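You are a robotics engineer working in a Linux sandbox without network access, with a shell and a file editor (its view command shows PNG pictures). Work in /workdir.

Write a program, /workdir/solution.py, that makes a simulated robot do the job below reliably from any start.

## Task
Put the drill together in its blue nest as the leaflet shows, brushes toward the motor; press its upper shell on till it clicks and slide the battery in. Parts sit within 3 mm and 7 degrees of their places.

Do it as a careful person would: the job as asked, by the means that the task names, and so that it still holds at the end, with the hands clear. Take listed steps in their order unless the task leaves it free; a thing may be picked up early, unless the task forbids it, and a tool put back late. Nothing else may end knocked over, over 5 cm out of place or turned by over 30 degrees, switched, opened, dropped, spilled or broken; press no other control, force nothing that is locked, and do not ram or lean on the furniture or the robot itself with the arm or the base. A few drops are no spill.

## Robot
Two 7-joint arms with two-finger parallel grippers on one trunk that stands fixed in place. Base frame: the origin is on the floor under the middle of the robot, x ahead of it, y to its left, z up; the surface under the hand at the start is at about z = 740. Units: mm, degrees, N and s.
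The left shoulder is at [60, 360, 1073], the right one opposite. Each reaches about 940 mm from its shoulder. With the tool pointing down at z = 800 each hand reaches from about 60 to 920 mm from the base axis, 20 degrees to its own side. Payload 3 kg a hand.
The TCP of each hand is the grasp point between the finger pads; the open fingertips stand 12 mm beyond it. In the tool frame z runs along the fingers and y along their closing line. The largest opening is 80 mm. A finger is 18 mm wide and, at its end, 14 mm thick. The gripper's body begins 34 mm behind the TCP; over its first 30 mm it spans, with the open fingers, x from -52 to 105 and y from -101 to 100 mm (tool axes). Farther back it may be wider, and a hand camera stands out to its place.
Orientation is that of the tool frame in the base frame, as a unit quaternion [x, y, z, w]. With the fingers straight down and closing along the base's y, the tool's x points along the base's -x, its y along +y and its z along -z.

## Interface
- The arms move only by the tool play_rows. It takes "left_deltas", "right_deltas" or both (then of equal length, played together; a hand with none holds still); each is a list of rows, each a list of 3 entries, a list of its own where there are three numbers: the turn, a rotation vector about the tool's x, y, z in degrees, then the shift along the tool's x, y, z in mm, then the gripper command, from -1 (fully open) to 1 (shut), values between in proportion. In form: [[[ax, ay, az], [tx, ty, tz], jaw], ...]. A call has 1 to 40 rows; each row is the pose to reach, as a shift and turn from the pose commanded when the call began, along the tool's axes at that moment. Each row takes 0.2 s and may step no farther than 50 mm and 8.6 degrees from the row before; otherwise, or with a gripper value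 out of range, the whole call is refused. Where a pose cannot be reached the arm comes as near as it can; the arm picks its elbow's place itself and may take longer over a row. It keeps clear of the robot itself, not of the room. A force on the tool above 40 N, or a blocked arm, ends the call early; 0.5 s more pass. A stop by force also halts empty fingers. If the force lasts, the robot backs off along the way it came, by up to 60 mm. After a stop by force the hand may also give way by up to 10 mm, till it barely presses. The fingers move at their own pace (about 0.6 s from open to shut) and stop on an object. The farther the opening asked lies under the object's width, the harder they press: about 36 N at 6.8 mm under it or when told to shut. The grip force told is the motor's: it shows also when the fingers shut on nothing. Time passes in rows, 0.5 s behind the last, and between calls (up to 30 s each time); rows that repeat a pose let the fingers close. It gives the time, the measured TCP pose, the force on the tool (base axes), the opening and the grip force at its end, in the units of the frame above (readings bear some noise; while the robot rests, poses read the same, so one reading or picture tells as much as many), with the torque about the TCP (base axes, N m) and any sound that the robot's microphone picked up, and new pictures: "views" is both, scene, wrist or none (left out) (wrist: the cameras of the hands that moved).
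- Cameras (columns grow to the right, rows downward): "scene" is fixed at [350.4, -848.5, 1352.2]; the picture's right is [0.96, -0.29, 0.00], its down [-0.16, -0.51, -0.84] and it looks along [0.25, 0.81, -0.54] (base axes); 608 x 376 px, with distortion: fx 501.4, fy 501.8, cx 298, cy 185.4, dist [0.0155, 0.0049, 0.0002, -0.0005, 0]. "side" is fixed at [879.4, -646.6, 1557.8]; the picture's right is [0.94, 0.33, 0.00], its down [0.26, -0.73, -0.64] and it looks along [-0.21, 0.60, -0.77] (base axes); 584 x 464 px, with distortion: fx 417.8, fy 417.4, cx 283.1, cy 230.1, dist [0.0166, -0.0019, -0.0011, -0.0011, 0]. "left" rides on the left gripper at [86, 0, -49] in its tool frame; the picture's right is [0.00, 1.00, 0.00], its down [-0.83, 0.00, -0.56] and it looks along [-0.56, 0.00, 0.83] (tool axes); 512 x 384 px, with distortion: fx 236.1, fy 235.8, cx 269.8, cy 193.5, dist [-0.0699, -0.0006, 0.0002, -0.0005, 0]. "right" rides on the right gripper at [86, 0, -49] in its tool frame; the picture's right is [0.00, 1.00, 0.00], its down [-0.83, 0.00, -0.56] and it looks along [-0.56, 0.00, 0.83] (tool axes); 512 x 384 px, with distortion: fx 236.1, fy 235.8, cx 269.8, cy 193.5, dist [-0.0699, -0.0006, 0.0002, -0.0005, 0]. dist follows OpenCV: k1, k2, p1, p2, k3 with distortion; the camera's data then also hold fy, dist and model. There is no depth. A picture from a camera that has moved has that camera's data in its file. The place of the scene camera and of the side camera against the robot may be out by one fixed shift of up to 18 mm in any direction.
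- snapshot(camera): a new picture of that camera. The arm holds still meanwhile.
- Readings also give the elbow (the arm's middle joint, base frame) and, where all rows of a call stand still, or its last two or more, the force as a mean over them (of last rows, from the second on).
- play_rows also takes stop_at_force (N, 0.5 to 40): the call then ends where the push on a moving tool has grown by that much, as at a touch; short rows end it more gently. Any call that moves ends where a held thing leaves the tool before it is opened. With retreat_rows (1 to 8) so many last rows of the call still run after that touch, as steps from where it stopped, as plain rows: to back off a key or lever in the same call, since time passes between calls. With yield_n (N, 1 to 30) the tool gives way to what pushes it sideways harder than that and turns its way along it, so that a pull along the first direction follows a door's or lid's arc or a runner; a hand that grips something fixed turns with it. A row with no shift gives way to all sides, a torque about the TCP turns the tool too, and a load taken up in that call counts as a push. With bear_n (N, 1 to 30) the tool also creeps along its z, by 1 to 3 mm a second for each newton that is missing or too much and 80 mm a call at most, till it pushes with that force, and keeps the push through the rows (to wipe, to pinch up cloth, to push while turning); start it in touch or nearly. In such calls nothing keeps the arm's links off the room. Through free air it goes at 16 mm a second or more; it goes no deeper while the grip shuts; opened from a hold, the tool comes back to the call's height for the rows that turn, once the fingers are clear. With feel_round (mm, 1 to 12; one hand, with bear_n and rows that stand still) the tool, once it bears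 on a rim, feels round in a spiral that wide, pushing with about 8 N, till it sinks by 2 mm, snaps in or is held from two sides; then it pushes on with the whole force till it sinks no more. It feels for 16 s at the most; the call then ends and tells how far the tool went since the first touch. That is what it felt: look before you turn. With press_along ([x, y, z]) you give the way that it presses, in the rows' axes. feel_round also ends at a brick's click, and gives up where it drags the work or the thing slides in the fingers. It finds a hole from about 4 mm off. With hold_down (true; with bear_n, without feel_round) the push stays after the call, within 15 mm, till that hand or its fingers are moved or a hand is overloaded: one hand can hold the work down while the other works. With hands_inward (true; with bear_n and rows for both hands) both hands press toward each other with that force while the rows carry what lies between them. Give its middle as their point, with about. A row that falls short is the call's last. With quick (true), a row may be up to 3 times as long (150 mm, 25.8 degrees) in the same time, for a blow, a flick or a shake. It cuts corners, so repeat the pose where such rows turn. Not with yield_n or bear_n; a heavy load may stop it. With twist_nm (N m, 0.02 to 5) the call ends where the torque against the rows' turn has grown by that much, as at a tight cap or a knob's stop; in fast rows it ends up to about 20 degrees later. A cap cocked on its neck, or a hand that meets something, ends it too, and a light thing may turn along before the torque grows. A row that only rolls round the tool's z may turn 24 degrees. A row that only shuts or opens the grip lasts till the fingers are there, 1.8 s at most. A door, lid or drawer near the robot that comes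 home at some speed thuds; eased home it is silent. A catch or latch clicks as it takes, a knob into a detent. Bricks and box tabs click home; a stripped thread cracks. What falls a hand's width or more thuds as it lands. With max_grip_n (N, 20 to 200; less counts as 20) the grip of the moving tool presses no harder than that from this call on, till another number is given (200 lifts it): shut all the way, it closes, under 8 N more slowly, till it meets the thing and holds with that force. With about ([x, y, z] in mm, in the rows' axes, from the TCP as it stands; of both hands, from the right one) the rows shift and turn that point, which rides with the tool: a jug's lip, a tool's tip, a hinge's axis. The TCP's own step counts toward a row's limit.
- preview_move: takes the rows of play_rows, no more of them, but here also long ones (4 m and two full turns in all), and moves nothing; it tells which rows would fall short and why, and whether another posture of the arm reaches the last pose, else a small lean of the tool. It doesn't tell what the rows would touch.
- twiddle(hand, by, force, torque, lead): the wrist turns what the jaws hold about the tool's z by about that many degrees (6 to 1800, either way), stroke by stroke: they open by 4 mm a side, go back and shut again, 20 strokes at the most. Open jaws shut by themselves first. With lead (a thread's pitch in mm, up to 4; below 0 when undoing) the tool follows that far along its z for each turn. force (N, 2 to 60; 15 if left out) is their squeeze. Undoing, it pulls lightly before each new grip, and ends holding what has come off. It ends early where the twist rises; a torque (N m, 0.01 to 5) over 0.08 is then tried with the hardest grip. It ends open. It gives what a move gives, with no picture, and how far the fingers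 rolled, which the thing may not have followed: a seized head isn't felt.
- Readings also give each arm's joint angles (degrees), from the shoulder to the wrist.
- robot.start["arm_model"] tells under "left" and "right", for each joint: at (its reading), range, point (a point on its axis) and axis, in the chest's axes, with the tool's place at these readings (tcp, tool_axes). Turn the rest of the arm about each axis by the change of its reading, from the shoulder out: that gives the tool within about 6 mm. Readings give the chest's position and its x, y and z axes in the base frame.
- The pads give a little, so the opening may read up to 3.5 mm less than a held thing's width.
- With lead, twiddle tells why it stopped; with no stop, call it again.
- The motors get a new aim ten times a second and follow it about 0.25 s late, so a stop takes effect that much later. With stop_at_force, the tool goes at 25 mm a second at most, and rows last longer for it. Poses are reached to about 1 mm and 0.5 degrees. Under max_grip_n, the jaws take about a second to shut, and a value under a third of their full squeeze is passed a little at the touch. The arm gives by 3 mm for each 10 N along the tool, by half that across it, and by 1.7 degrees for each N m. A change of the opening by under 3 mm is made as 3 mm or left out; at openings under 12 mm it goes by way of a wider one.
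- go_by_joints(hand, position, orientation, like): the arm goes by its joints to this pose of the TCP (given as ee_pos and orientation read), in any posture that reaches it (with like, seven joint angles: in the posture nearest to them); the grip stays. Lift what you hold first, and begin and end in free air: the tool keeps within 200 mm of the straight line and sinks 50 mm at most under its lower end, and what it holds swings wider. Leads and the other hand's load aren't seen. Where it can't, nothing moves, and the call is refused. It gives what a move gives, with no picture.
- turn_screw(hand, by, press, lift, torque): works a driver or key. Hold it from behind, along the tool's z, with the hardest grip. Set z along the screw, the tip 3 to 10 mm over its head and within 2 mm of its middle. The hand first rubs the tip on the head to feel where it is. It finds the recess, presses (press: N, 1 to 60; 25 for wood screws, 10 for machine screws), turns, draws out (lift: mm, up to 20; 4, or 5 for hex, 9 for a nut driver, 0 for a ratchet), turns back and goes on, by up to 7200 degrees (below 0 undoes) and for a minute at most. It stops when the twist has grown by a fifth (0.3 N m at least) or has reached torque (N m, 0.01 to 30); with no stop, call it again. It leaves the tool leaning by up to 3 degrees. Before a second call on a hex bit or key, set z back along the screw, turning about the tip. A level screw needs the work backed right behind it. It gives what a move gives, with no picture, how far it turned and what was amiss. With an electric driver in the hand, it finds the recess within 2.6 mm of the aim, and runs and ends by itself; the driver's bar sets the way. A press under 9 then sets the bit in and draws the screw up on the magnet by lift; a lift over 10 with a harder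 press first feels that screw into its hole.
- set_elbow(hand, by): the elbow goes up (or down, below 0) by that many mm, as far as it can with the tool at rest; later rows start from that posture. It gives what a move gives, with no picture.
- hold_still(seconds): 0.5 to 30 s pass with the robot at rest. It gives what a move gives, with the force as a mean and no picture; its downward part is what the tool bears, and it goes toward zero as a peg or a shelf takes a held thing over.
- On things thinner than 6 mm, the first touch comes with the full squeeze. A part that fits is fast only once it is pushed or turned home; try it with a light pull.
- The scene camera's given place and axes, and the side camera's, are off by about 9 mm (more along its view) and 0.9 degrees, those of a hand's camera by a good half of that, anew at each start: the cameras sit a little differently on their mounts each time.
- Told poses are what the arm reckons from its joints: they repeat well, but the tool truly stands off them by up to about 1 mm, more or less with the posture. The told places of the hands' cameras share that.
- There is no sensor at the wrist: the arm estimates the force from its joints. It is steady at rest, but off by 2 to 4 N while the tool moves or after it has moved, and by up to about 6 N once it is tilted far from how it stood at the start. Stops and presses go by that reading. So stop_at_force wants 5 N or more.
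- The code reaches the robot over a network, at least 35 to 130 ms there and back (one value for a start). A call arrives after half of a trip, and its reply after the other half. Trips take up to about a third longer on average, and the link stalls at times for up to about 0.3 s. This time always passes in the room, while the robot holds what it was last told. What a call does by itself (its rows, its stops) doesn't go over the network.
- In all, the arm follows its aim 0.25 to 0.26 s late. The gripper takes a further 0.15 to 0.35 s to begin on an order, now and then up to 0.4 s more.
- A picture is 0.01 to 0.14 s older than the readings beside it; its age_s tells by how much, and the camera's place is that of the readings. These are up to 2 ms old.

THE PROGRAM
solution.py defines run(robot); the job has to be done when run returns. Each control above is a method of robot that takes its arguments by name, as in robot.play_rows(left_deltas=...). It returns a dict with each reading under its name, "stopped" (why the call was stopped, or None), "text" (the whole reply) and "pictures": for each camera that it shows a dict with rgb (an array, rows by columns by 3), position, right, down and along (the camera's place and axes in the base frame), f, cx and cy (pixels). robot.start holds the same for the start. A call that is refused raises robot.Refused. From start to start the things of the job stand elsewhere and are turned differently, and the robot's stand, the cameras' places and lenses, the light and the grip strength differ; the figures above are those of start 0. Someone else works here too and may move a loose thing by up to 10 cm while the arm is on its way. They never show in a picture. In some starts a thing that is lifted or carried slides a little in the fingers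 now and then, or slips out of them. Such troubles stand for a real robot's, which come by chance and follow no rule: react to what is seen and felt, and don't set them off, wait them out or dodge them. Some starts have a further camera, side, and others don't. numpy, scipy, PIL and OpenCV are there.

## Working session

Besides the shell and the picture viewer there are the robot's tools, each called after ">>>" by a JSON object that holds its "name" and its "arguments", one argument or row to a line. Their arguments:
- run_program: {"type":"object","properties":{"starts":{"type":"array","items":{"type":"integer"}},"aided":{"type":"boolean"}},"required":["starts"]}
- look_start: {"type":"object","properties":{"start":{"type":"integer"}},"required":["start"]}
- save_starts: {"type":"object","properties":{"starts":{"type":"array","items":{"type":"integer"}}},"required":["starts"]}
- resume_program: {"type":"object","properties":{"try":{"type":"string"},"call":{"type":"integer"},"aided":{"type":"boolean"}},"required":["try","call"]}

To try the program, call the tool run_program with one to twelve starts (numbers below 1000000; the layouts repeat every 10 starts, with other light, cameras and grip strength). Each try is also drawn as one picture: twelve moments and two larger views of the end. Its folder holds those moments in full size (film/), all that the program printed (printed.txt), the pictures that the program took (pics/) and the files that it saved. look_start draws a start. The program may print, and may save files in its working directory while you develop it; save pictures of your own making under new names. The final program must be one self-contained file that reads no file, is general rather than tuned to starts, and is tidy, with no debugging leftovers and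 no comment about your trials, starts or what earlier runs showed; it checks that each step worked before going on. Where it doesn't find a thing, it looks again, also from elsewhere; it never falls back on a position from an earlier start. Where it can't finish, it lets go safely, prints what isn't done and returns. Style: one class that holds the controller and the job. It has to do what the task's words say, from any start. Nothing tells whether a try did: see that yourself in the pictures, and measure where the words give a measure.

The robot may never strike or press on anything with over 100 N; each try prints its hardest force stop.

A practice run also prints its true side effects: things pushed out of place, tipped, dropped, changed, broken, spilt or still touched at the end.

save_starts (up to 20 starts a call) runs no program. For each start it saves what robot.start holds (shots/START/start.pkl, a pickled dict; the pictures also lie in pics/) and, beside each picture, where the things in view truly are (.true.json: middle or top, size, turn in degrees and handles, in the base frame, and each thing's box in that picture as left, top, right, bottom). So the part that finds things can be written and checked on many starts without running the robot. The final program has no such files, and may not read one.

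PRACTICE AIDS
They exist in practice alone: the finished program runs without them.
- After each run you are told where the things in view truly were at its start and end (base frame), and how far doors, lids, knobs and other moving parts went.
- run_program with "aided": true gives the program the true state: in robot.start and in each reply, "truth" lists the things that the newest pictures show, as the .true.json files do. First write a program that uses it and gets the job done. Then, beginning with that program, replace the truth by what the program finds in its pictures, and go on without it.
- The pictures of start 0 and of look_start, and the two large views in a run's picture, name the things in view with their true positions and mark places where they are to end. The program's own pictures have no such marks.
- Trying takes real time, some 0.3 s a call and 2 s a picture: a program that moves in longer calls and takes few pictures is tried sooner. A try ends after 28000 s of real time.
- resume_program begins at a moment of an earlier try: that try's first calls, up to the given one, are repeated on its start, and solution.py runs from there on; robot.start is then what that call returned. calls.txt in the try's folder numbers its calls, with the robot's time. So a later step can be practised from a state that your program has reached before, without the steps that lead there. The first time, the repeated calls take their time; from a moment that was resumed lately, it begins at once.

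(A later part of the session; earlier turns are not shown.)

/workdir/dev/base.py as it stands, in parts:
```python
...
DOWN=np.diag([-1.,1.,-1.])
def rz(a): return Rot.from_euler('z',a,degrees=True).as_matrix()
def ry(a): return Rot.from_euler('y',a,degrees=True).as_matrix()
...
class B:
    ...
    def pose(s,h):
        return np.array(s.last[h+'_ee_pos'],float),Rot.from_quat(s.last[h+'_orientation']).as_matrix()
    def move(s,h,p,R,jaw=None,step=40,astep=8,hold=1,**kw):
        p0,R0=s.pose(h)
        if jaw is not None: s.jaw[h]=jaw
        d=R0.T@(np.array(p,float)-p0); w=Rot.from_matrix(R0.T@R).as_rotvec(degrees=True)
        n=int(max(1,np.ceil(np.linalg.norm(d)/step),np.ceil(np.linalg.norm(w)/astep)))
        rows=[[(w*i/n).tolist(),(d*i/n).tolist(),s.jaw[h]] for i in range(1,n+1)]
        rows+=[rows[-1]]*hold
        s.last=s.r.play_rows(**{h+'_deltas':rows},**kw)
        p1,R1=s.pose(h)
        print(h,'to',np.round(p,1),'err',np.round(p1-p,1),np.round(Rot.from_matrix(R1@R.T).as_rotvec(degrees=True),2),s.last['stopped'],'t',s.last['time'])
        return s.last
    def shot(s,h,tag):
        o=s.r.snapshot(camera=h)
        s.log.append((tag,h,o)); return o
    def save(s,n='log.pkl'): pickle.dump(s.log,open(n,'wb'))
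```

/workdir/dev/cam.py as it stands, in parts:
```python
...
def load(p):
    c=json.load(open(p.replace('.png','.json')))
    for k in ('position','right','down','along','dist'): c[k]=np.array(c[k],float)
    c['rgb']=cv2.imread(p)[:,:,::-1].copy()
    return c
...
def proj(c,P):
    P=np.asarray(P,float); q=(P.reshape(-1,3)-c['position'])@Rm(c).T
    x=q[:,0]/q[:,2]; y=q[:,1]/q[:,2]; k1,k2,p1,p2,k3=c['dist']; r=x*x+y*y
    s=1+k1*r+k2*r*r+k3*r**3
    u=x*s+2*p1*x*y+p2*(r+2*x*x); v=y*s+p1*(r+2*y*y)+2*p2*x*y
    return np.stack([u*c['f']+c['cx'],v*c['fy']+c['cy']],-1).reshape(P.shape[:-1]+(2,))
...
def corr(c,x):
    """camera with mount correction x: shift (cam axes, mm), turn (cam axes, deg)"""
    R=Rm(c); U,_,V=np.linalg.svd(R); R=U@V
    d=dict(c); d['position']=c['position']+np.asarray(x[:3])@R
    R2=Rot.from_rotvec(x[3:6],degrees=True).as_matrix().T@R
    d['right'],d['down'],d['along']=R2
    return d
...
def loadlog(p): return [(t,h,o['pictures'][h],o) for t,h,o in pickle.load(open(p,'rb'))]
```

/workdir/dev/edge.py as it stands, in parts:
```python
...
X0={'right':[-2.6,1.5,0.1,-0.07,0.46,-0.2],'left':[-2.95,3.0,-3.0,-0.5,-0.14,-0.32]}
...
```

View /workdir/pics/m.png

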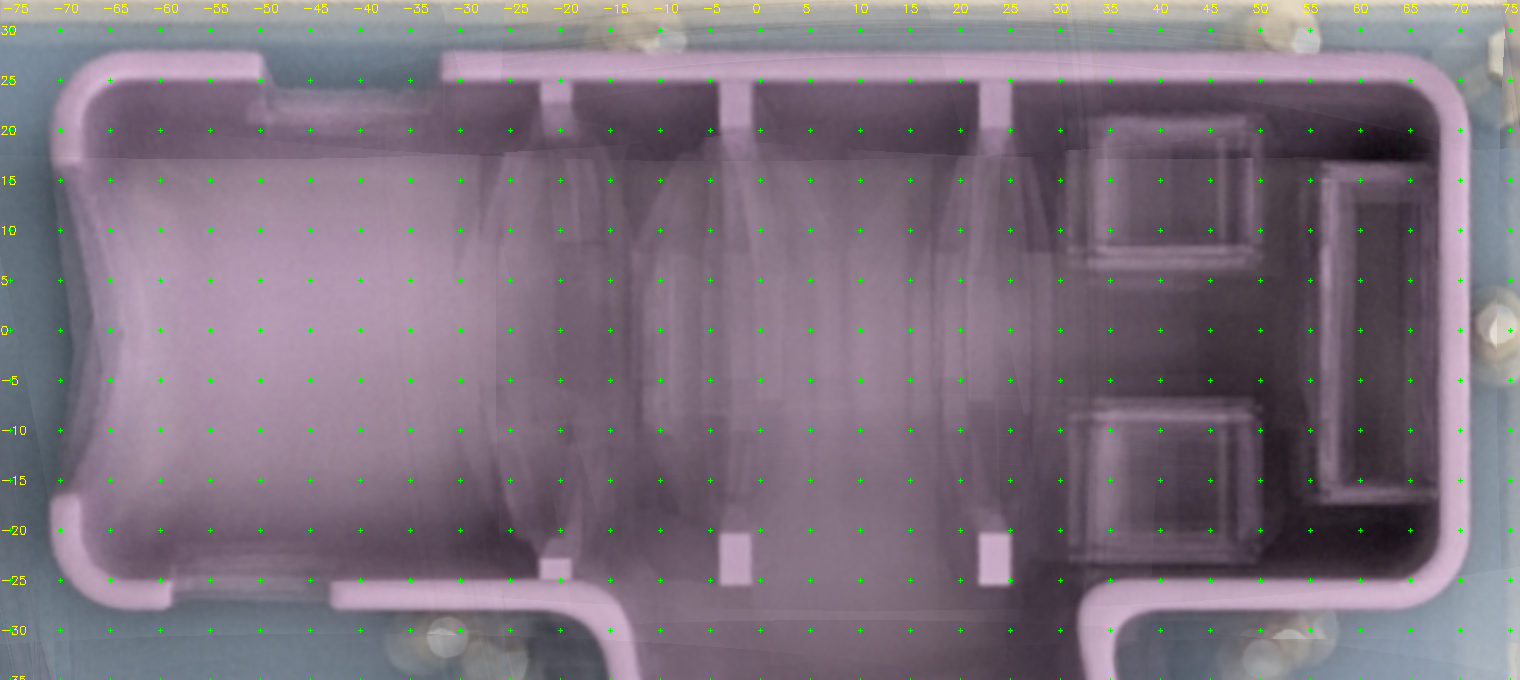

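View /workdir/pics/m2.png

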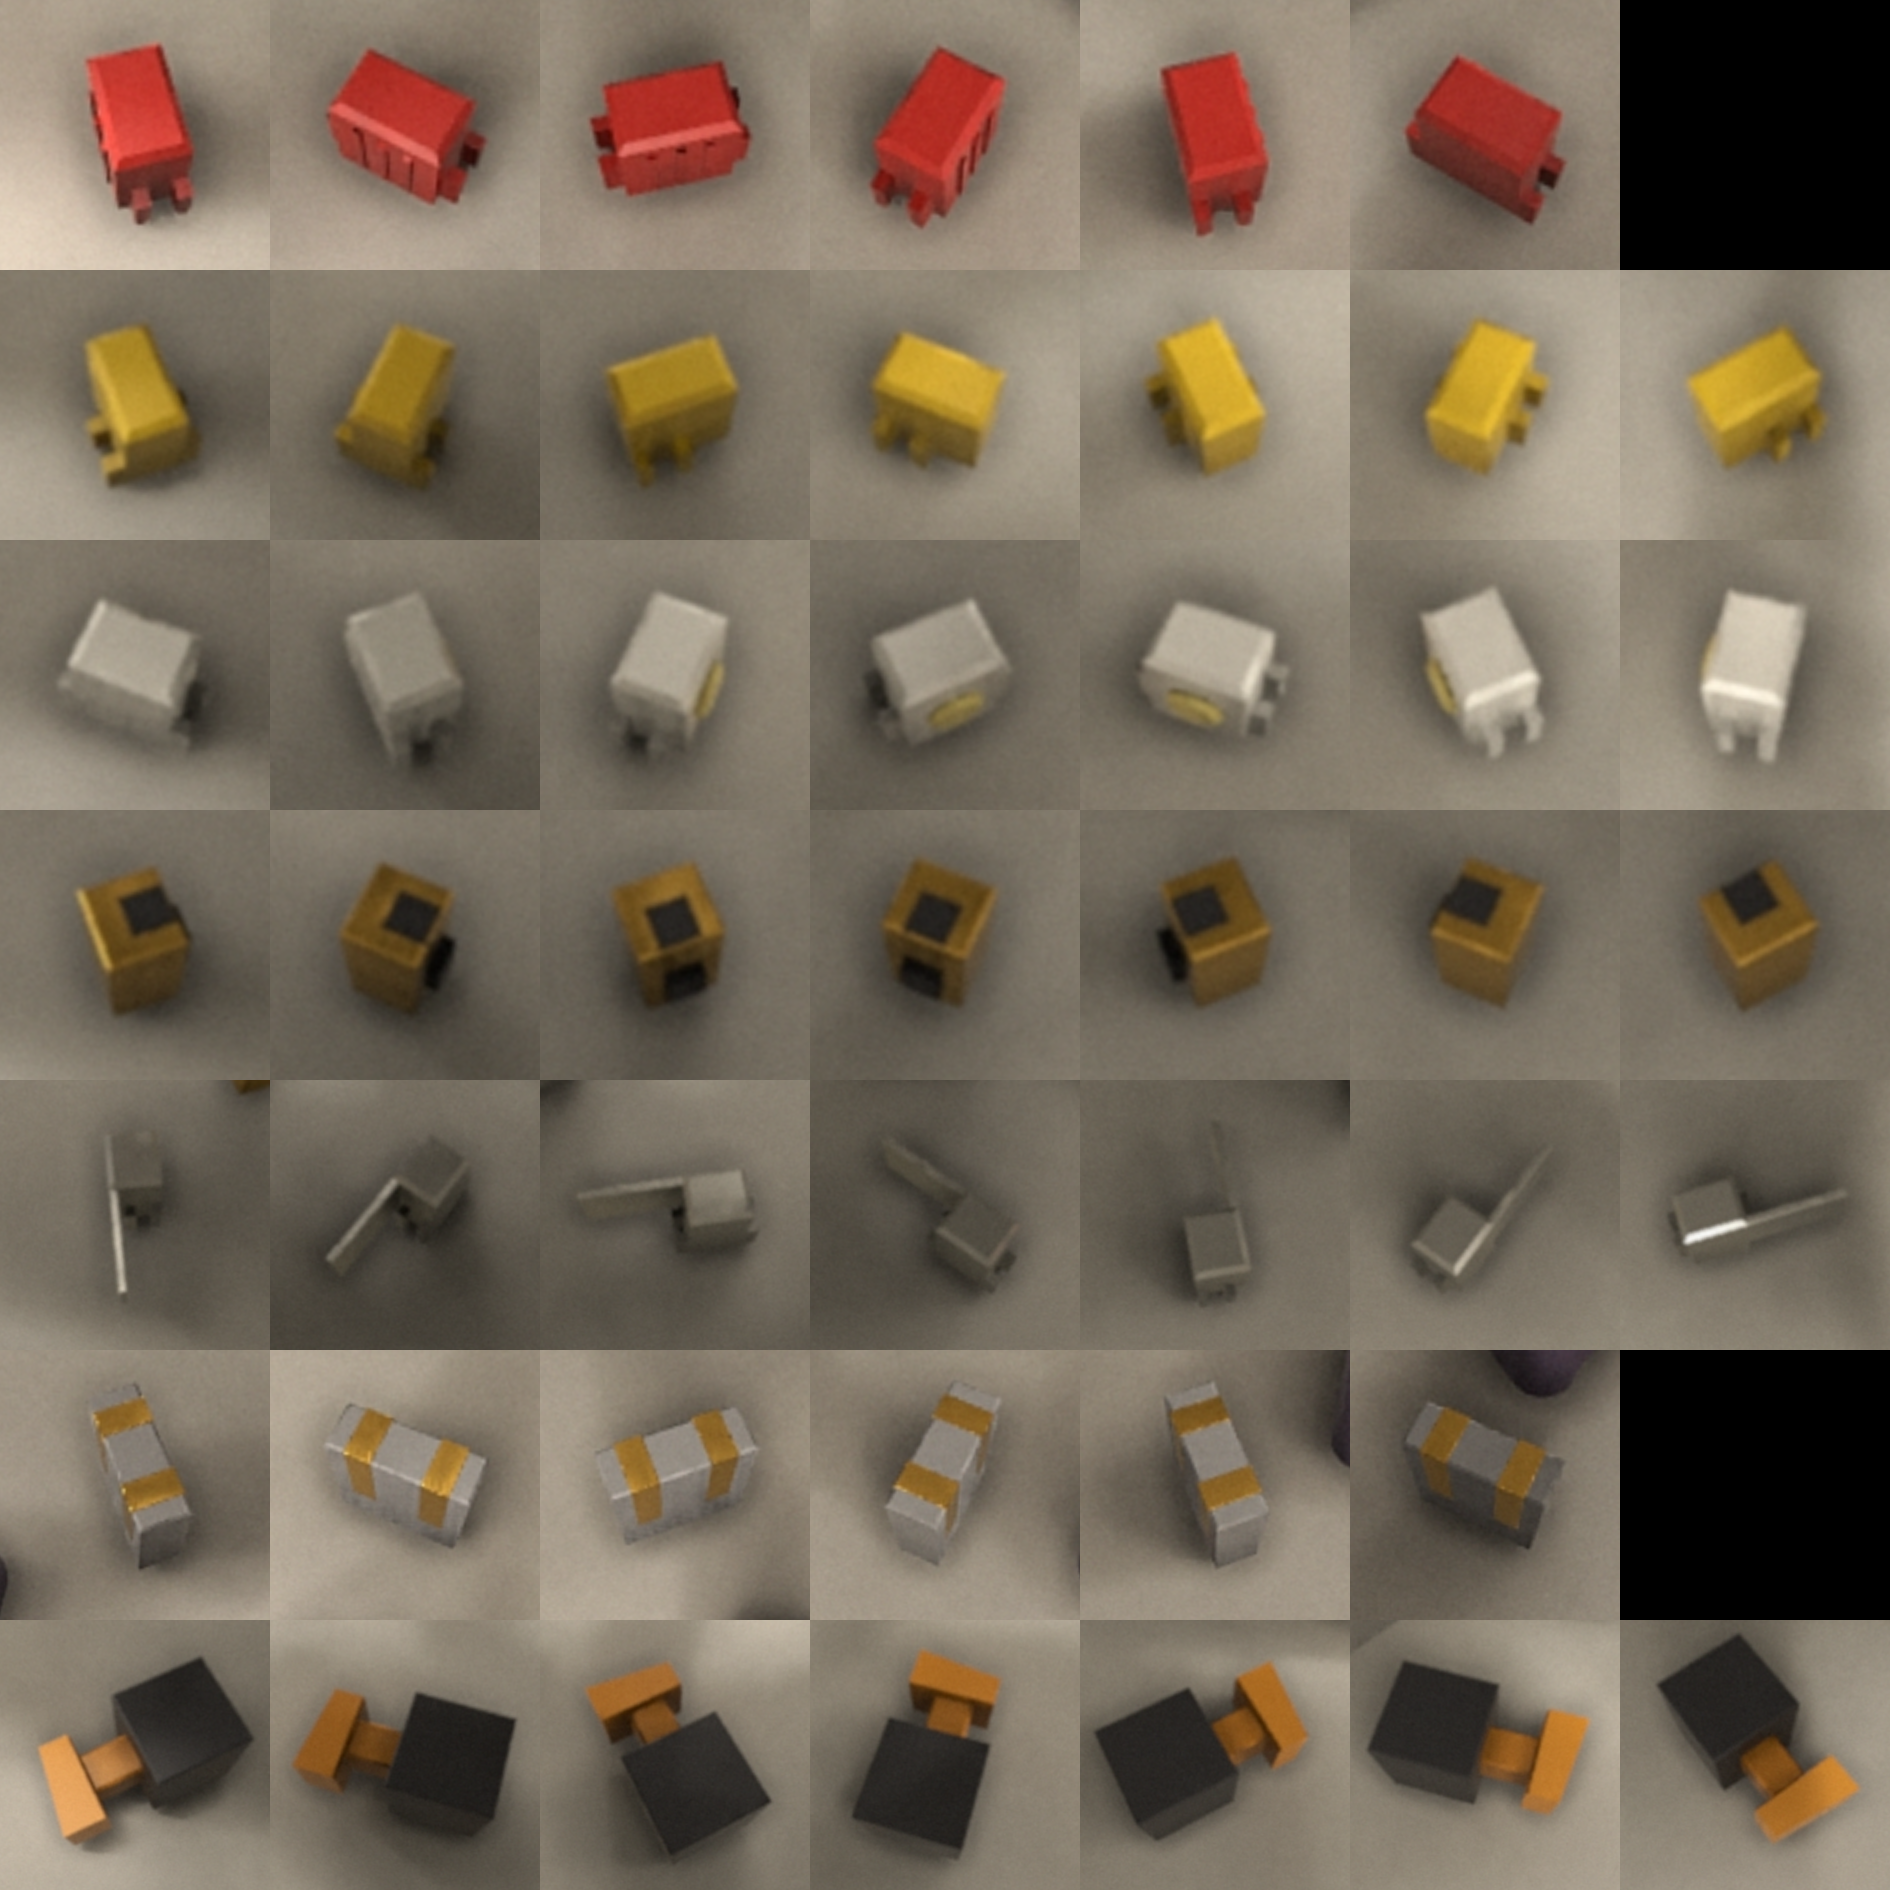

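```bash
cd /workdir; cat dev/base.py > solution.py; cat >> solution.py <<'E'
def run(robot):
    b=B(robot)
    T={}
    for t in robot.start['truth']:
        n=t['name']
        T[n+('2' if n in T else '')]=t
    def view(h,c,yaw,z,off=50,tag='',tilt=0):
        R=rz(yaw)@ry(tilt)@DOWN
        p=np.array([c[0],c[1],z])-rz(yaw)@DOWN@np.array([off,0,0])
        b.move(h,p,R,hold=2); b.shot(h,tag)
    # settle test
    p,R=b.pose('right'); cmd=p.copy(); Rc=R.copy()
    for d in ([0,0,100],[0,0,0],[0,0,1],[.3,0,0],[.3,0,0],[0,.5,0],[0,1,0],[0,0,3],[0,0,3],[0,0,10],[0,0,10],[0,0,-10],[30,0,0],[-30,0,0],[0,0,0],[0,0,30],[0,0,-30]):
        d=np.array(d,float); n=max(1,int(np.ceil(np.linalg.norm(d)/40)))
        o=robot.play_rows(right_deltas=[[[0,0,0],(d*i/n).tolist(),-1] for i in range(1,n+1)])
        b.last=o; cmd=cmd+Rc@d; p1,R1=b.pose('right')
        o2=robot.hold_still(seconds=1)
        print('step',d,'moved',np.round(R.T@(p1-p),2),'vs cmd',np.round(p1-cmd,2),np.round(Rot.from_matrix(R1@Rc.T).as_rotvec(degrees=True),2),'later',np.round(np.array(o2['right_ee_pos'])-p1,2),o['right_ft_force'])
        b.last=o2; p,R=b.pose('right')
    print(o['text']); print(o2['text']); print(o.keys())
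    b.move('left',[450,420,1050],DOWN)
    c=np.array(T['lower drill shell']['centre'])+[-20,20,0]
    for yaw in (0,-80,0,90,180,90):
        view('right',c,yaw,860,off=20,tag='calib')
    def rounds(h,items,ys):
      for n,z in items:
        c=np.array(T[n]['centre'])
        p,R=b.pose(h); b.move(h,[p[0],p[1],850],R)
        view(h,c,ys[2],850,tag='x')
        for yaw in ys: view(h,c,yaw,z,tag=n)
        for yaw in ys[::-1]: view(h,c,yaw,z,off=-30,tag=n)
        view(h,c,ys[2],850,tag='x')
    rounds('right',(('drill motor',800),('green control board',800),('drill battery',815),('upper drill shell',820)),(180,135,90,45,0,-50))
    b.move('right',[450,-450,1000],DOWN)
    c=np.array(T['lower drill shell']['centre'])+[-40,50,0]
    for yaw in (0,70,0,-90,-180,-90):
        view('left',c,yaw,860,off=20,tag='calib')
    rounds('left',(('gear unit with chuck',815),('belt clip',800),('trigger switch',800),('yellow reversing lever',785),('brass brush holder',785),('dust filter',790)),(-180,-135,-90,-45,0,60))
    b.save()
E
sed -i "s/^        print(h,'to'/        if abs(p1-p).max()>2.5 or s.last['stopped']: print(h,'to'/" solution.py
```

```text
(no output)
```

>>> {"name": "run_program", "arguments": {
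  "starts": [2],
  "aided": true
}}

```text
start 2: the program ran to its end; ended at 441 s after 350 calls; force stops 0; side effects: none; picture: runs/006_start2/film.png
truly, at the start (base frame, mm): gear unit with chuck middle [565.0, 190.0, 760.0], turned 149.0 degrees; drill motor middle [480.0, -23.0, 758.0], turned 16.0 degrees; brass brush holder middle [638.0, 279.0, 752.0], turned -54.0 degrees; brass brush holder middle [718.0, 105.0, 752.0], turned 50.0 degrees; dust filter middle [777.0, 169.0, 753.0], turned 44.0 degrees; red speed slide middle [805.0, -93.0, 751.0], turned -48.0 degrees; white work light middle [780.0, -1.0, 751.0], turned -107.0 degrees; yellow reversing lever middle [681.0, 211.0, 751.0], turned -156.0 degrees; belt clip middle [556.0, 100.0, 751.0], turned -138.0 degrees; trigger switch middle [446.0, 121.0, 756.0], turned 61.0 degrees; blue capacitor middle [765.0, 219.0, 755.0], turned 126.0 degrees; green control board middle [491.0, -86.0, 756.0], turned 148.0 degrees; grey terminal block middle [705.0, -197.0, 755.0], turned 171.0 degrees; drill battery middle [474.0, -305.0, 764.0], turned 10.0 degrees; upper drill shell middle [683.0, -328.0, 752.0], turned 8.0 degrees; lower drill shell middle [637.0, -84.0, 758.0], turned -90.0 degrees
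truly, at the end (base frame, mm): gear unit with chuck middle [567.0, 190.0, 760.0], turned 142.0 degrees; drill motor middle [480.0, -23.0, 758.0], turned 16.0 degrees; brass brush holder middle [638.0, 279.0, 752.0], turned -54.0 degrees; brass brush holder middle [718.0, 105.0, 752.0], turned 50.0 degrees; dust filter middle [777.0, 169.0, 753.0], turned 44.0 degrees; red speed slide middle [805.0, -93.0, 751.0], turned -48.0 degrees; white work light middle [780.0, -1.0, 751.0], turned -107.0 degrees; yellow reversing lever middle [681.0, 211.0, 751.0], turned -156.0 degrees; belt clip middle [556.0, 100.0, 751.0], turned -138.0 degrees; trigger switch middle [446.0, 121.0, 756.0], turned 61.0 degrees; blue capacitor middle [765.0, 219.0, 755.0], turned 126.0 degrees; green control board middle [491.0, -86.0, 756.0], turned 148.0 degrees; grey terminal block middle [705.0, -197.0, 755.0], turned 171.0 degrees; drill battery middle [474.0, -305.0, 764.0], turned 10.0 degrees; upper drill shell middle [590.0, -348.0, 752.0], turned 9.0 degrees; cordless drill leaflet middle [943.0, -53.0, 873.0], turned -89.0 degrees
 later [ 0.  -0.1  0. ] [1.8, -2.1, 0.6]
step [-30.   0.   0.] moved [-29.8    0.12   0.  ] vs cmd [-0.2  -0.14  0.3 ] [-0.11  0.11  0.  ] later [ 0.2  0.  -0.2] [1.0, -2.8, 0.4]
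step [0. 0. 0.] moved [0.  0.  0.1] vs cmd [-0.   -0.14 -0.  ] [-0.11  0.    0.  ] later [0. 0. 0.] [0.9, -3.2, 0.0]
step [ 0.  0. 30.] moved [-0.1  0.1 29.6] vs cmd [ 0.1 -0.1  0.4] [-0.11  0.   -0.11] later [ 0.  -0.2 -0.1] [-0.6, -0.7, 0.8]
step [  0.   0. -30.] moved [ -0.   -0.2 -29.5] vs cmd [ 0.1  -0.44 -0.2 ] [-0.11  0.    0.  ] later [-0.1  0.1  0. ] [-0.3, -0.7, 0.3]
time: 39.6
left_ee_pos: [593.1, 251.5, 1055.3]
left_orientation: [0.0, 1.0, 0.0, 0.0]
left_ft_force: [1.4, 0.8, -1.3]
left_torque: [-0.03, 0.03, 0.08]
left_finger_gap: 79.9
left_grasp_force: 0.0
left_joint angles: [7.9, 0.2, 3.6, 120.6, 0.0, 59.1, 11.5]
left_elbow: [142.1, 343.0, 1389.0]
right_ee_pos: [492.1, -201.3, 970.3]
right_orientation: [0.001, 1.0, 0.0, 0.0]
right_ft_force: [-0.3, -0.7, 0.3]
right_torque: [-0.03, -0.03, -0.01]
right_finger_gap: 79.9
right_grasp_force: 0.1
right_joint angles: [9.6, -6.7, 10.6, 142.5, 1.8, 44.0, 19.0]
right_elbow: [101.1, -338.0, 1396.1]
right joints allow a turn about the tool's z of: [100.0, -230.0]
chest position: [0.1, -0.0, 1073.0]
chest axes: [[1.0, 0.0, -0.0002], [0.0, 1.0, 0.0], [0.0002, 0.0, 1.0]]
time: 41.2
left_ee_pos: [592.9, 251.5, 1055.5]
left_orientation: [0.0, 1.0, 0.0, 0.0]
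left_ft_force: [1.5, 1.0, -1.2]
left_mean force: [1.45, 0.9, -1.1]
left_torque: [-0.01, 0.07, 0.06]
left_finger_gap: 79.9
left_grasp_force: 0.0
left_joint angles: [7.9, 0.2, 3.6, 120.6, 0.0, 59.1, 11.5]
left_elbow: [142.1, 343.0, 1389.0]
right_ee_pos: [492.0, -201.2, 970.3]
right_orientation: [0.001, 1.0, 0.0, 0.0]
right_ft_force: [-0.5, -0.9, 0.5]
right_mean force: [-0.53, -0.89, 0.5]
right_torque: [0.0, -0.09, 0.0]
right_finger_gap: 79.9
right_grasp_force: 0.0
right_joint angles: [9.6, -6.6, 10.6, 142.5, 1.8, 44.0, 19.0]
right_elbow: [101.1, -338.0, 1396.1]
chest position: [-0.1, -0.0, 1073.0]
chest axes: [[1.0, 0.0, 0.0], [0.0, 1.0, 0.0], [0.0, 0.0, 1.0]]
dict_keys(['stopped', 'text', 'time', 'left_ee_pos', 'left_orientation', 'left_ft_force', 'left_torque', 'left_finger_gap', 'left_grasp_force', 'left_joint angles', 'left_elbow', 'right_ee_pos', 'right_orientation', 'right_ft_force', 'right_torque', 'right_finger_gap', 'right_grasp_force', 'right_joint angles', 'right_elbow', "right joints allow a turn about the tool's z of", 'chest position', 'chest axes', 'truth', 'pictures'])
```

```bash
cd /workdir; grep -E "^(step|left to|right to)" runs/006_start2/printed.txt; cat > dev/crop.py <<'E'
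from edge import *
def crop(c,P,half,n=270):
    d=np.array(P,float)-c['position']; D=np.linalg.norm(d); d/=D
    r=np.cross(d,[0,0,1.]); r/=np.linalg.norm(r); dn=np.cross(d,r)
    g=np.mgrid[-1:1:n*1j,-1:1:n*1j]*half
    uv=proj(c,np.array(P)+g[1][...,None]*r+g[0][...,None]*dn).astype(np.float32)
    return cv2.remap(c['rgb'],uv[...,0],uv[...,1],cv2.INTER_CUBIC)[:,:,::-1]
E
cat > dev/t5.py <<'E'
from crop import *
L=loadlog('runs/006_start2/log.pkl')
rows=[]
for n,half in (('drill motor',42),('green control board',26),('drill battery',52),('gear unit with chuck',75),('belt clip',30),('trigger switch',36),('yellow reversing lever',18),('brass brush holder',18),('dust filter',26)):
    S=[(c,o) for t,h,c,o in L if t==n]
    ims=[]
    for c,o in S:
        t=min([t for t in o['truth'] if t['name']==n],key=lambda t:np.linalg.norm(np.array(t['centre'])-c['position']))
        ims.append(crop(c,t['centre'],half,220))
    if 'gear' in n: print([[ (t['centre'],t['yaw']) for t in o['truth'] if t['name']==n] for tt,h,c,o in L if h=='left'][::4])
    rows.append(np.hstack([ims[i] for i in (0,2,4,6,7,8,9,10,11)]))
cv2.imwrite('pics/m2.png',np.vstack(rows))
for i,(t,h,c,o) in enumerate(L):
    if h=='right' and i%3==0: print(i,t,[x['centre'] for x in o['truth'] if 'upper' in x['name']],end=';')
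E
python3 dev/t5.py
```

```text
step [  0.   0. 100.] moved [  0.3  -0.6 100.1] vs cmd [-0.3 -0.6 -0.1] [-0.11  0.    0.  ] later [0.2 0.  0. ] [1.5, -0.9, -0.2]
step [0. 0. 0.] moved [0. 0. 0.] vs cmd [-0.1 -0.6 -0.1] [-0.11  0.    0.  ] later [0. 0. 0.] [1.5, -0.7, -0.2]
step [0. 0. 1.] moved [-0.1  0.1  1. ] vs cmd [-0.  -0.5 -0.1] [-0.11  0.    0.  ] later [0. 0. 0.] [1.2, -1.5, 0.0]
step [0.3 0.  0. ] moved [0. 0. 0.] vs cmd [ 0.3 -0.5 -0.1] [-0.11  0.    0.  ] later [0. 0. 0.] [1.4, -1.5, 0.0]
step [0.3 0.  0. ] moved [0.9 0.6 0.1] vs cmd [-0.3  0.1 -0.2] [-0.11  0.    0.  ] later [0. 0. 0.] [0.7, -1.8, 0.0]
step [0.  0.5 0. ] moved [-0.  -0.1  0. ] vs cmd [-0.3 -0.5 -0.2] [-0.11  0.    0.  ] later [0. 0. 0.] [0.7, -1.8, 0.0]
step [0. 1. 0.] moved [ 0.1  1.5 -0.3] vs cmd [-0.4 -0.   0.1] [-0.11  0.    0.  ] later [0. 0. 0.] [0.8, -1.8, 0.1]
step [0. 0. 3.] moved [-0.  -0.2  3.5] vs cmd [-0.4  -0.21 -0.4 ] [-0.11  0.    0.  ] later [0.1 0.  0.1] [1.4, -0.7, 2.0]
step [0. 0. 3.] moved [0.3 0.1 2.7] vs cmd [-0.6  -0.12 -0.  ] [-0.11  0.    0.  ] later [0.1 0.  0.1] [1.9, -0.8, 1.8]
step [ 0.  0. 10.] moved [-0.3  0.4  9.9] vs cmd [-0.2   0.26  0.2 ] [-0.11  0.    0.  ] later [0.  0.  0.1] [0.2, -0.5, 1.0]
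step [ 0.  0. 10.] moved [-0.  -0.4 10. ] vs cmd [-0.2  -0.16  0.3 ] [-0.11  0.    0.  ] later [0.1 0.  0.2] [1.1, -0.8, -0.6]
step [  0.   0. -10.] moved [ 0.   0.  -9.3] vs cmd [-0.1  -0.14 -0.2 ] [-0.11  0.    0.  ] later [-0.1  0.  -0.1] [1.1, 0.1, -1.0]
step [30.  0.  0.] moved [29.8   0.04 -0.6 ] vs cmd [-0.  -0.1  0.3] [-0.   -0.11 -0.  ] later [ 0.  -0.1  0. ] [1.8, -2.1, 0.6]
step [-30.   0.   0.] moved [-29.8    0.12   0.  ] vs cmd [-0.2  -0.14  0.3 ] [-0.11  0.11  0.  ] later [ 0.2  0.  -0.2] [1.0, -2.8, 0.4]
step [0. 0. 0.] moved [0.  0.  0.1] vs cmd [-0.   -0.14 -0.  ] [-0.11  0.    0.  ] later [0. 0. 0.] [0.9, -3.2, 0.0]
step [ 0.  0. 30.] moved [-0.1  0.1 29.6] vs cmd [ 0.1 -0.1  0.4] [-0.11  0.   -0.11] later [ 0.  -0.2 -0.1] [-0.6, -0.7, 0.8]
step [  0.   0. -30.] moved [ -0.   -0.2 -29.5] vs cmd [ 0.1  -0.44 -0.2 ] [-0.11  0.    0.  ] later [-0.1  0.1  0. ] [-0.3, -0.7, 0.3]
[[([565.0, 190.0, 760.0], 149.0)], [([565.0, 190.0, 760.0], 149.0)], [([565.0, 190.0, 760.0], 149.0)], [([565.0, 190.0, 760.0], 149.0)], [([565.0, 190.0, 760.0], 149.0)], [([565.0, 190.0, 760.0], 149.0)], [([565.0, 190.0, 760.0], 149.0)], [([565.0, 190.0, 760.0], 149.0)], [([565.0, 190.0, 760.0], 149.0)], [([565.0, 190.0, 760.0], 149.0)], [([565.0, 190.0, 760.0], 149.0)], [([565.0, 190.0, 760.0], 149.0)], [([565.0, 190.0, 760.0], 149.0)], [([567.0, 190.0, 760.0], 142.0)], [([567.0, 190.0, 760.0], 142.0)], [([567.0, 190.0, 760.0], 142.0)], [([567.0, 190.0, 760.0], 142.0)], [([567.0, 190.0, 760.0], 142.0)], [([567.0, 190.0, 760.0], 142.0)], [([567.0, 190.0, 760.0], 142.0)], [([567.0, 190.0, 760.0], 142.0)], [([567.0, 190.0, 760.0], 142.0)], [([567.0, 190.0, 760.0], 142.0)]]
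0 calib [[683.0, -328.0, 752.0]];3 calib [[683.0, -328.0, 752.0]];6 x [[683.0, -328.0, 752.0]];9 drill motor [[683.0, -328.0, 752.0]];12 drill motor [[683.0, -328.0, 752.0]];15 drill motor [[683.0, -328.0, 752.0]];18 drill motor [[683.0, -328.0, 752.0]];21 green control board [[683.0, -328.0, 752.0]];24 green control board [[683.0, -328.0, 752.0]];27 green control board [[683.0, -328.0, 752.0]];30 green control board [[683.0, -328.0, 752.0]];33 x [[683.0, -328.0, 752.0]];36 drill battery [[683.0, -328.0, 752.0]];39 drill battery [[683.0, -328.0, 752.0]];42 drill battery [[683.0, -328.0, 752.0]];45 drill battery [[683.0, -328.0, 752.0]];48 x [[683.0, -328.0, 752.0]];51 upper drill shell [[590.0, -348.0, 752.0]];54 upper drill shell [[590.0, -348.0, 752.0]];57 upper drill shell [[590.0, -348.0, 752.0]];60 upper drill shell [[590.0, -348.0, 752.0]];
```

View /workdir/pics/m2.png

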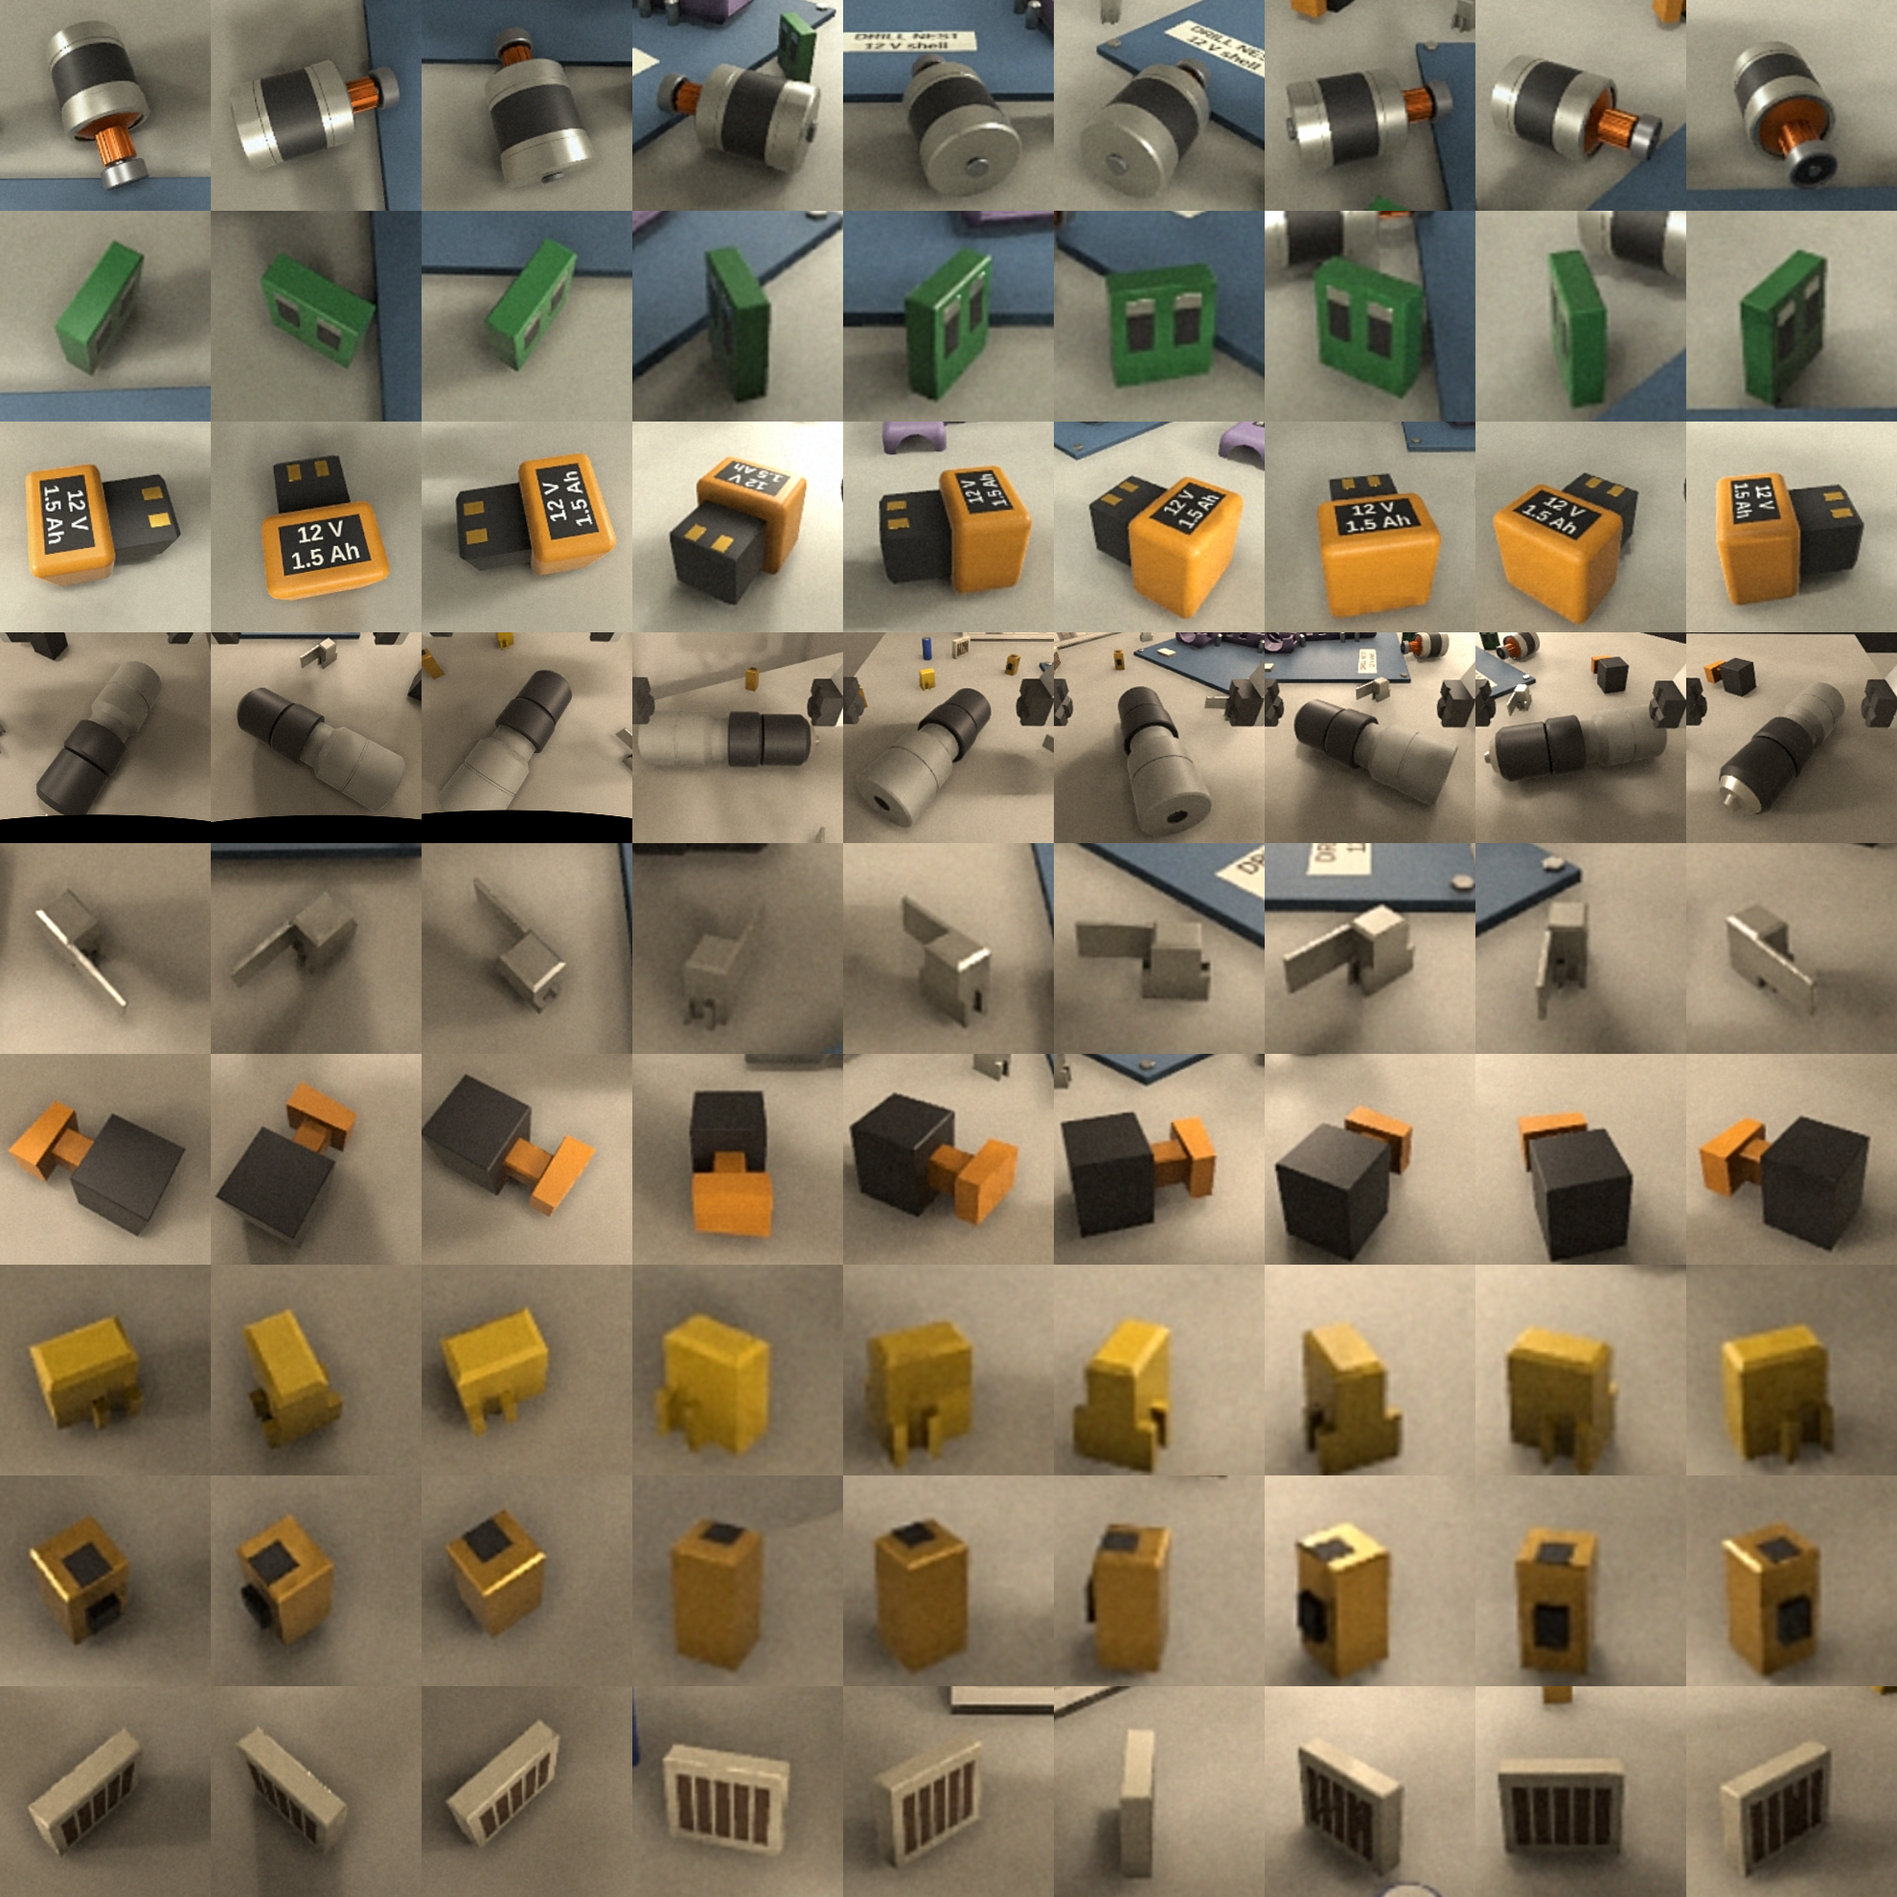

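```bash
cd /workdir; cat dev/base.py > solution.py; cat >> solution.py <<'E'
def run(robot):
    b=B(robot)
    b.move('left',[480,330,980],DOWN)
    b.move('right',[420,-60,900],DOWN)
    for j in (-1,-.5,0,.5,.8,1,-1):
        b.move('right',[420,-60,900],DOWN,jaw=j,hold=4); b.shot('right','fing'); b.log.append(('state','right',b.last))
    RL=rz(-90)@ry(-50)@DOWN
    b.move('left',[420,160,960],RL)
    for yaw in (0,45,90,135,180):
        b.move('right',[420,-60,900],rz(yaw)@DOWN,hold=2); b.log.append(('state','right',b.last)); b.shot('left','hand')
    b.move('right',[420,-60,900],rz(90)@DOWN,hold=2,jaw=.5)
    b.move('left',[420,20,925],RL); b.log.append(('state','right',b.last)); b.shot('left','tip')
    b.move('right',[420,-60,900],rz(90)@DOWN,hold=4,jaw=1); b.log.append(('state','right',b.last)); b.shot('left','tip')
    b.move('left',[420,130,925],RL)
    b.move('right',[420,-60,900],rz(0)@DOWN,hold=4,jaw=.5)
    b.move('left',[420,50,915],RL); b.log.append(('state','right',b.last)); b.shot('left','tip')
    b.move('left',[420,130,925],RL)
    b.save()
E
```

```text
(no output)
```

>>> {"name": "run_program", "arguments": {
  "starts": [0]
}}

```text
start 0: the program ran to its end; ended at 44 s after 37 calls; force stops 0; side effects: none; picture: runs/007_start0/film.png
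truly, at the start (base frame, mm): gear unit with chuck middle [822.0, 246.0, 760.0], turned -173.0 degrees; drill motor middle [768.0, 60.0, 758.0], turned -46.0 degrees; brass brush holder middle [658.0, 156.0, 752.0], turned 26.0 degrees; brass brush holder middle [881.0, 162.0, 752.0], turned 150.0 degrees; dust filter middle [786.0, -42.0, 753.0], turned 67.0 degrees; red speed slide middle [469.0, 2.0, 751.0], turned -161.0 degrees; white work light middle [567.0, 199.0, 751.0], turned 72.0 degrees; yellow reversing lever middle [499.0, 133.0, 751.0], turned 116.0 degrees; belt clip middle [710.0, 128.0, 751.0], turned -167.0 degrees; trigger switch middle [501.0, 246.0, 756.0], turned 122.0 degrees; blue capacitor middle [615.0, 105.0, 755.0], turned -46.0 degrees; green control board middle [781.0, -105.0, 756.0], turned 65.0 degrees; grey terminal block middle [629.0, -236.0, 755.0], turned 25.0 degrees; drill battery middle [404.0, -141.0, 764.0], turned -146.0 degrees; upper drill shell middle [702.0, -358.0, 752.0], turned -6.0 degrees; lower drill shell middle [637.0, -84.0, 758.0], turned -90.0 degrees
truly, at the end (base frame, mm): gear unit with chuck middle [822.0, 246.0, 760.0], turned -173.0 degrees; drill motor middle [768.0, 60.0, 758.0], turned -46.0 degrees; brass brush holder middle [658.0, 156.0, 752.0], turned 26.0 degrees; brass brush holder middle [881.0, 162.0, 752.0], turned 150.0 degrees; dust filter middle [786.0, -42.0, 753.0], turned 67.0 degrees; red speed slide middle [469.0, 2.0, 751.0], turned -161.0 degrees; white work light middle [567.0, 199.0, 751.0], turned 72.0 degrees; yellow reversing lever middle [499.0, 133.0, 751.0], turned 116.0 degrees; belt clip middle [710.0, 128.0, 751.0], turned -167.0 degrees; trigger switch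 middle [501.0, 246.0, 756.0], turned 122.0 degrees; blue capacitor middle [615.0, 105.0, 755.0], turned -46.0 degrees; green control board middle [781.0, -105.0, 756.0], turned 65.0 degrees; grey terminal block middle [629.0, -236.0, 755.0], turned 25.0 degrees; drill battery middle [404.0, -141.0, 764.0], turned -146.0 degrees; upper drill shell middle [702.0, -358.0, 752.0], turned -6.0 degrees; lower drill shell middle [637.0, -84.0, 758.0], turned -90.0 degrees
left to [480 330 980] err [-0.2  0.2  0.5] [ 0.   -0.11  0.11] None t 1.6
right to [420 -60 900] err [-0.6 -0.1 -0.1] [-0.11  0.11  0.11] None t 3.8
right to [420 -60 900] err [ 0.6 -0.7  0.1] [0.   0.11 0.  ] None t 5.5
right to [420 -60 900] err [0.1 0.7 0.1] [0.   0.11 0.  ] None t 7.1
right to [420 -60 900] err [-0.5 -0.3  0.1] [-0.23 -0.46  0.  ] None t 8.8
right to [420 -60 900] err [0.1 0.3 0.1] [ 0.46 -0.11  0.  ] None t 10.4
right to [420 -60 900] err [-0.3 -0.4  0.2] [0.   0.11 0.  ] None t 12.1
right to [420 -60 900] err [ 0.4  0.2 -0.3] [0.   0.11 0.  ] None t 13.7
right to [420 -60 900] err [ 0.4  0.2 -0.3] [0.   0.11 0.  ] None t 15.4
left to [420 160 960] err [-0.2  0.  -0.1] [-0.05  0.1   0.22] None t 18.8
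right to [420 -60 900] err [ 0.4  0.1 -0.3] [0.   0.11 0.  ] None t 20.0
right to [420 -60 900] err [-0.6 -0.3  0.2] [ 0.    0.   -0.23] None t 22.2
right to [420 -60 900] err [-0.4  0.1  0. ] [-0.24 -0.24  0.32] None t 24.5
right to [420 -60 900] err [ 0.3 -0.2 -0.1] [ 0.09  0.21 -0.28] None t 26.8
right to [420 -60 900] err [ 0.1 -0.2 -0.3] [ 0.11 -0.23  0.11] None t 29.0
right to [420 -60 900] err [0.  0.2 0.6] [-0.16  0.   -0.08] None t 32.5
left to [420  20 925] err [-1.1 -0.2 -0.9] [-0.05  0.11 -0.14] None t 34.2
right to [420 -60 900] err [-0.2  0.2 -0.4] [-0.16  0.    0.  ] None t 35.9
left to [420 130 925] err [ 1.  -0.2  0.6] [-0.01  0.15 -0.07] None t 37.3
right to [420 -60 900] err [ 0.  -0.3  0. ] [ 0.23  0.11 -0.11] None t 41.1
left to [420  50 915] err [-0.2  0.2 -0.1] [-0.05 -0.25 -0.15] None t 42.4
left to [420 130 925] err [-0.6  0.6  0. ] [-0.05  0.17  0.37] None t 43.9
```

```bash
cd /workdir; cat > dev/t6.py <<'E'
from edge import *
L=pickle.load(open('runs/007_start0/log.pkl','rb'))
ims=[];st=None
for t,h,o in L:
    if t=='state': st=o; continue
    if t=='fing': continue
    c=corr(o['pictures'][h],X0[h]); p=np.array(st['right_ee_pos']); R=Rot.from_quat(st['right_orientation']).as_matrix()
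    # plane through the right TCP, facing the camera
    half=(135 if t=='hand' else 45); n=640; s=n/2/half; g=np.mgrid[0:n,0:n]/s-half
    zc=(70 if t=='hand' else 15)
    P=p+np.array([-1,0,0])*g[1][...,None]+np.array([0,0,1])*(zc-g[0])[...,None]
    uv=proj(c,P).astype(np.float32); im=cv2.remap(c['rgb'],uv[...,0],uv[...,1],cv2.INTER_CUBIC)[:,:,::-1].copy()
    st_=20 if t=='hand' else 5
    for a in range(-half//st_*st_+st_,half,st_):
        if a%(2*st_)==0: cv2.putText(im,str(a),(int((a+half)*s)-8,12),0,.4,(0,0,255),1)
        for z in range(-60,220,st_):
            cv2.drawMarker(im,(int((a+half)*s),int((zc-z+half)*s)),(0,255,0),cv2.MARKER_CROSS,4,1); cv2.putText(im,str(z),(0,int((zc-z+half)*s)+4),0,.4,(0,0,255),1)
    ims.append(im); print(st['right_finger_gap'])
F=[o['pictures']['right']['rgb'][:,:,::-1] for t,h,o in L if t=='fing']
f=cv2.resize(np.vstack([F[i][240:384,110:430] for i in (2,4)]),(640,640),interpolation=cv2.INTER_CUBIC)
ims.append(f)
cv2.imwrite('pics/m.png',np.vstack([np.hstack(ims[i:i+3]) for i in (0,3,6)]))
E
python3 dev/t6.py
```

```text
79.6
79.6
79.6
79.6
79.6
20.0
0.0
20.0
```

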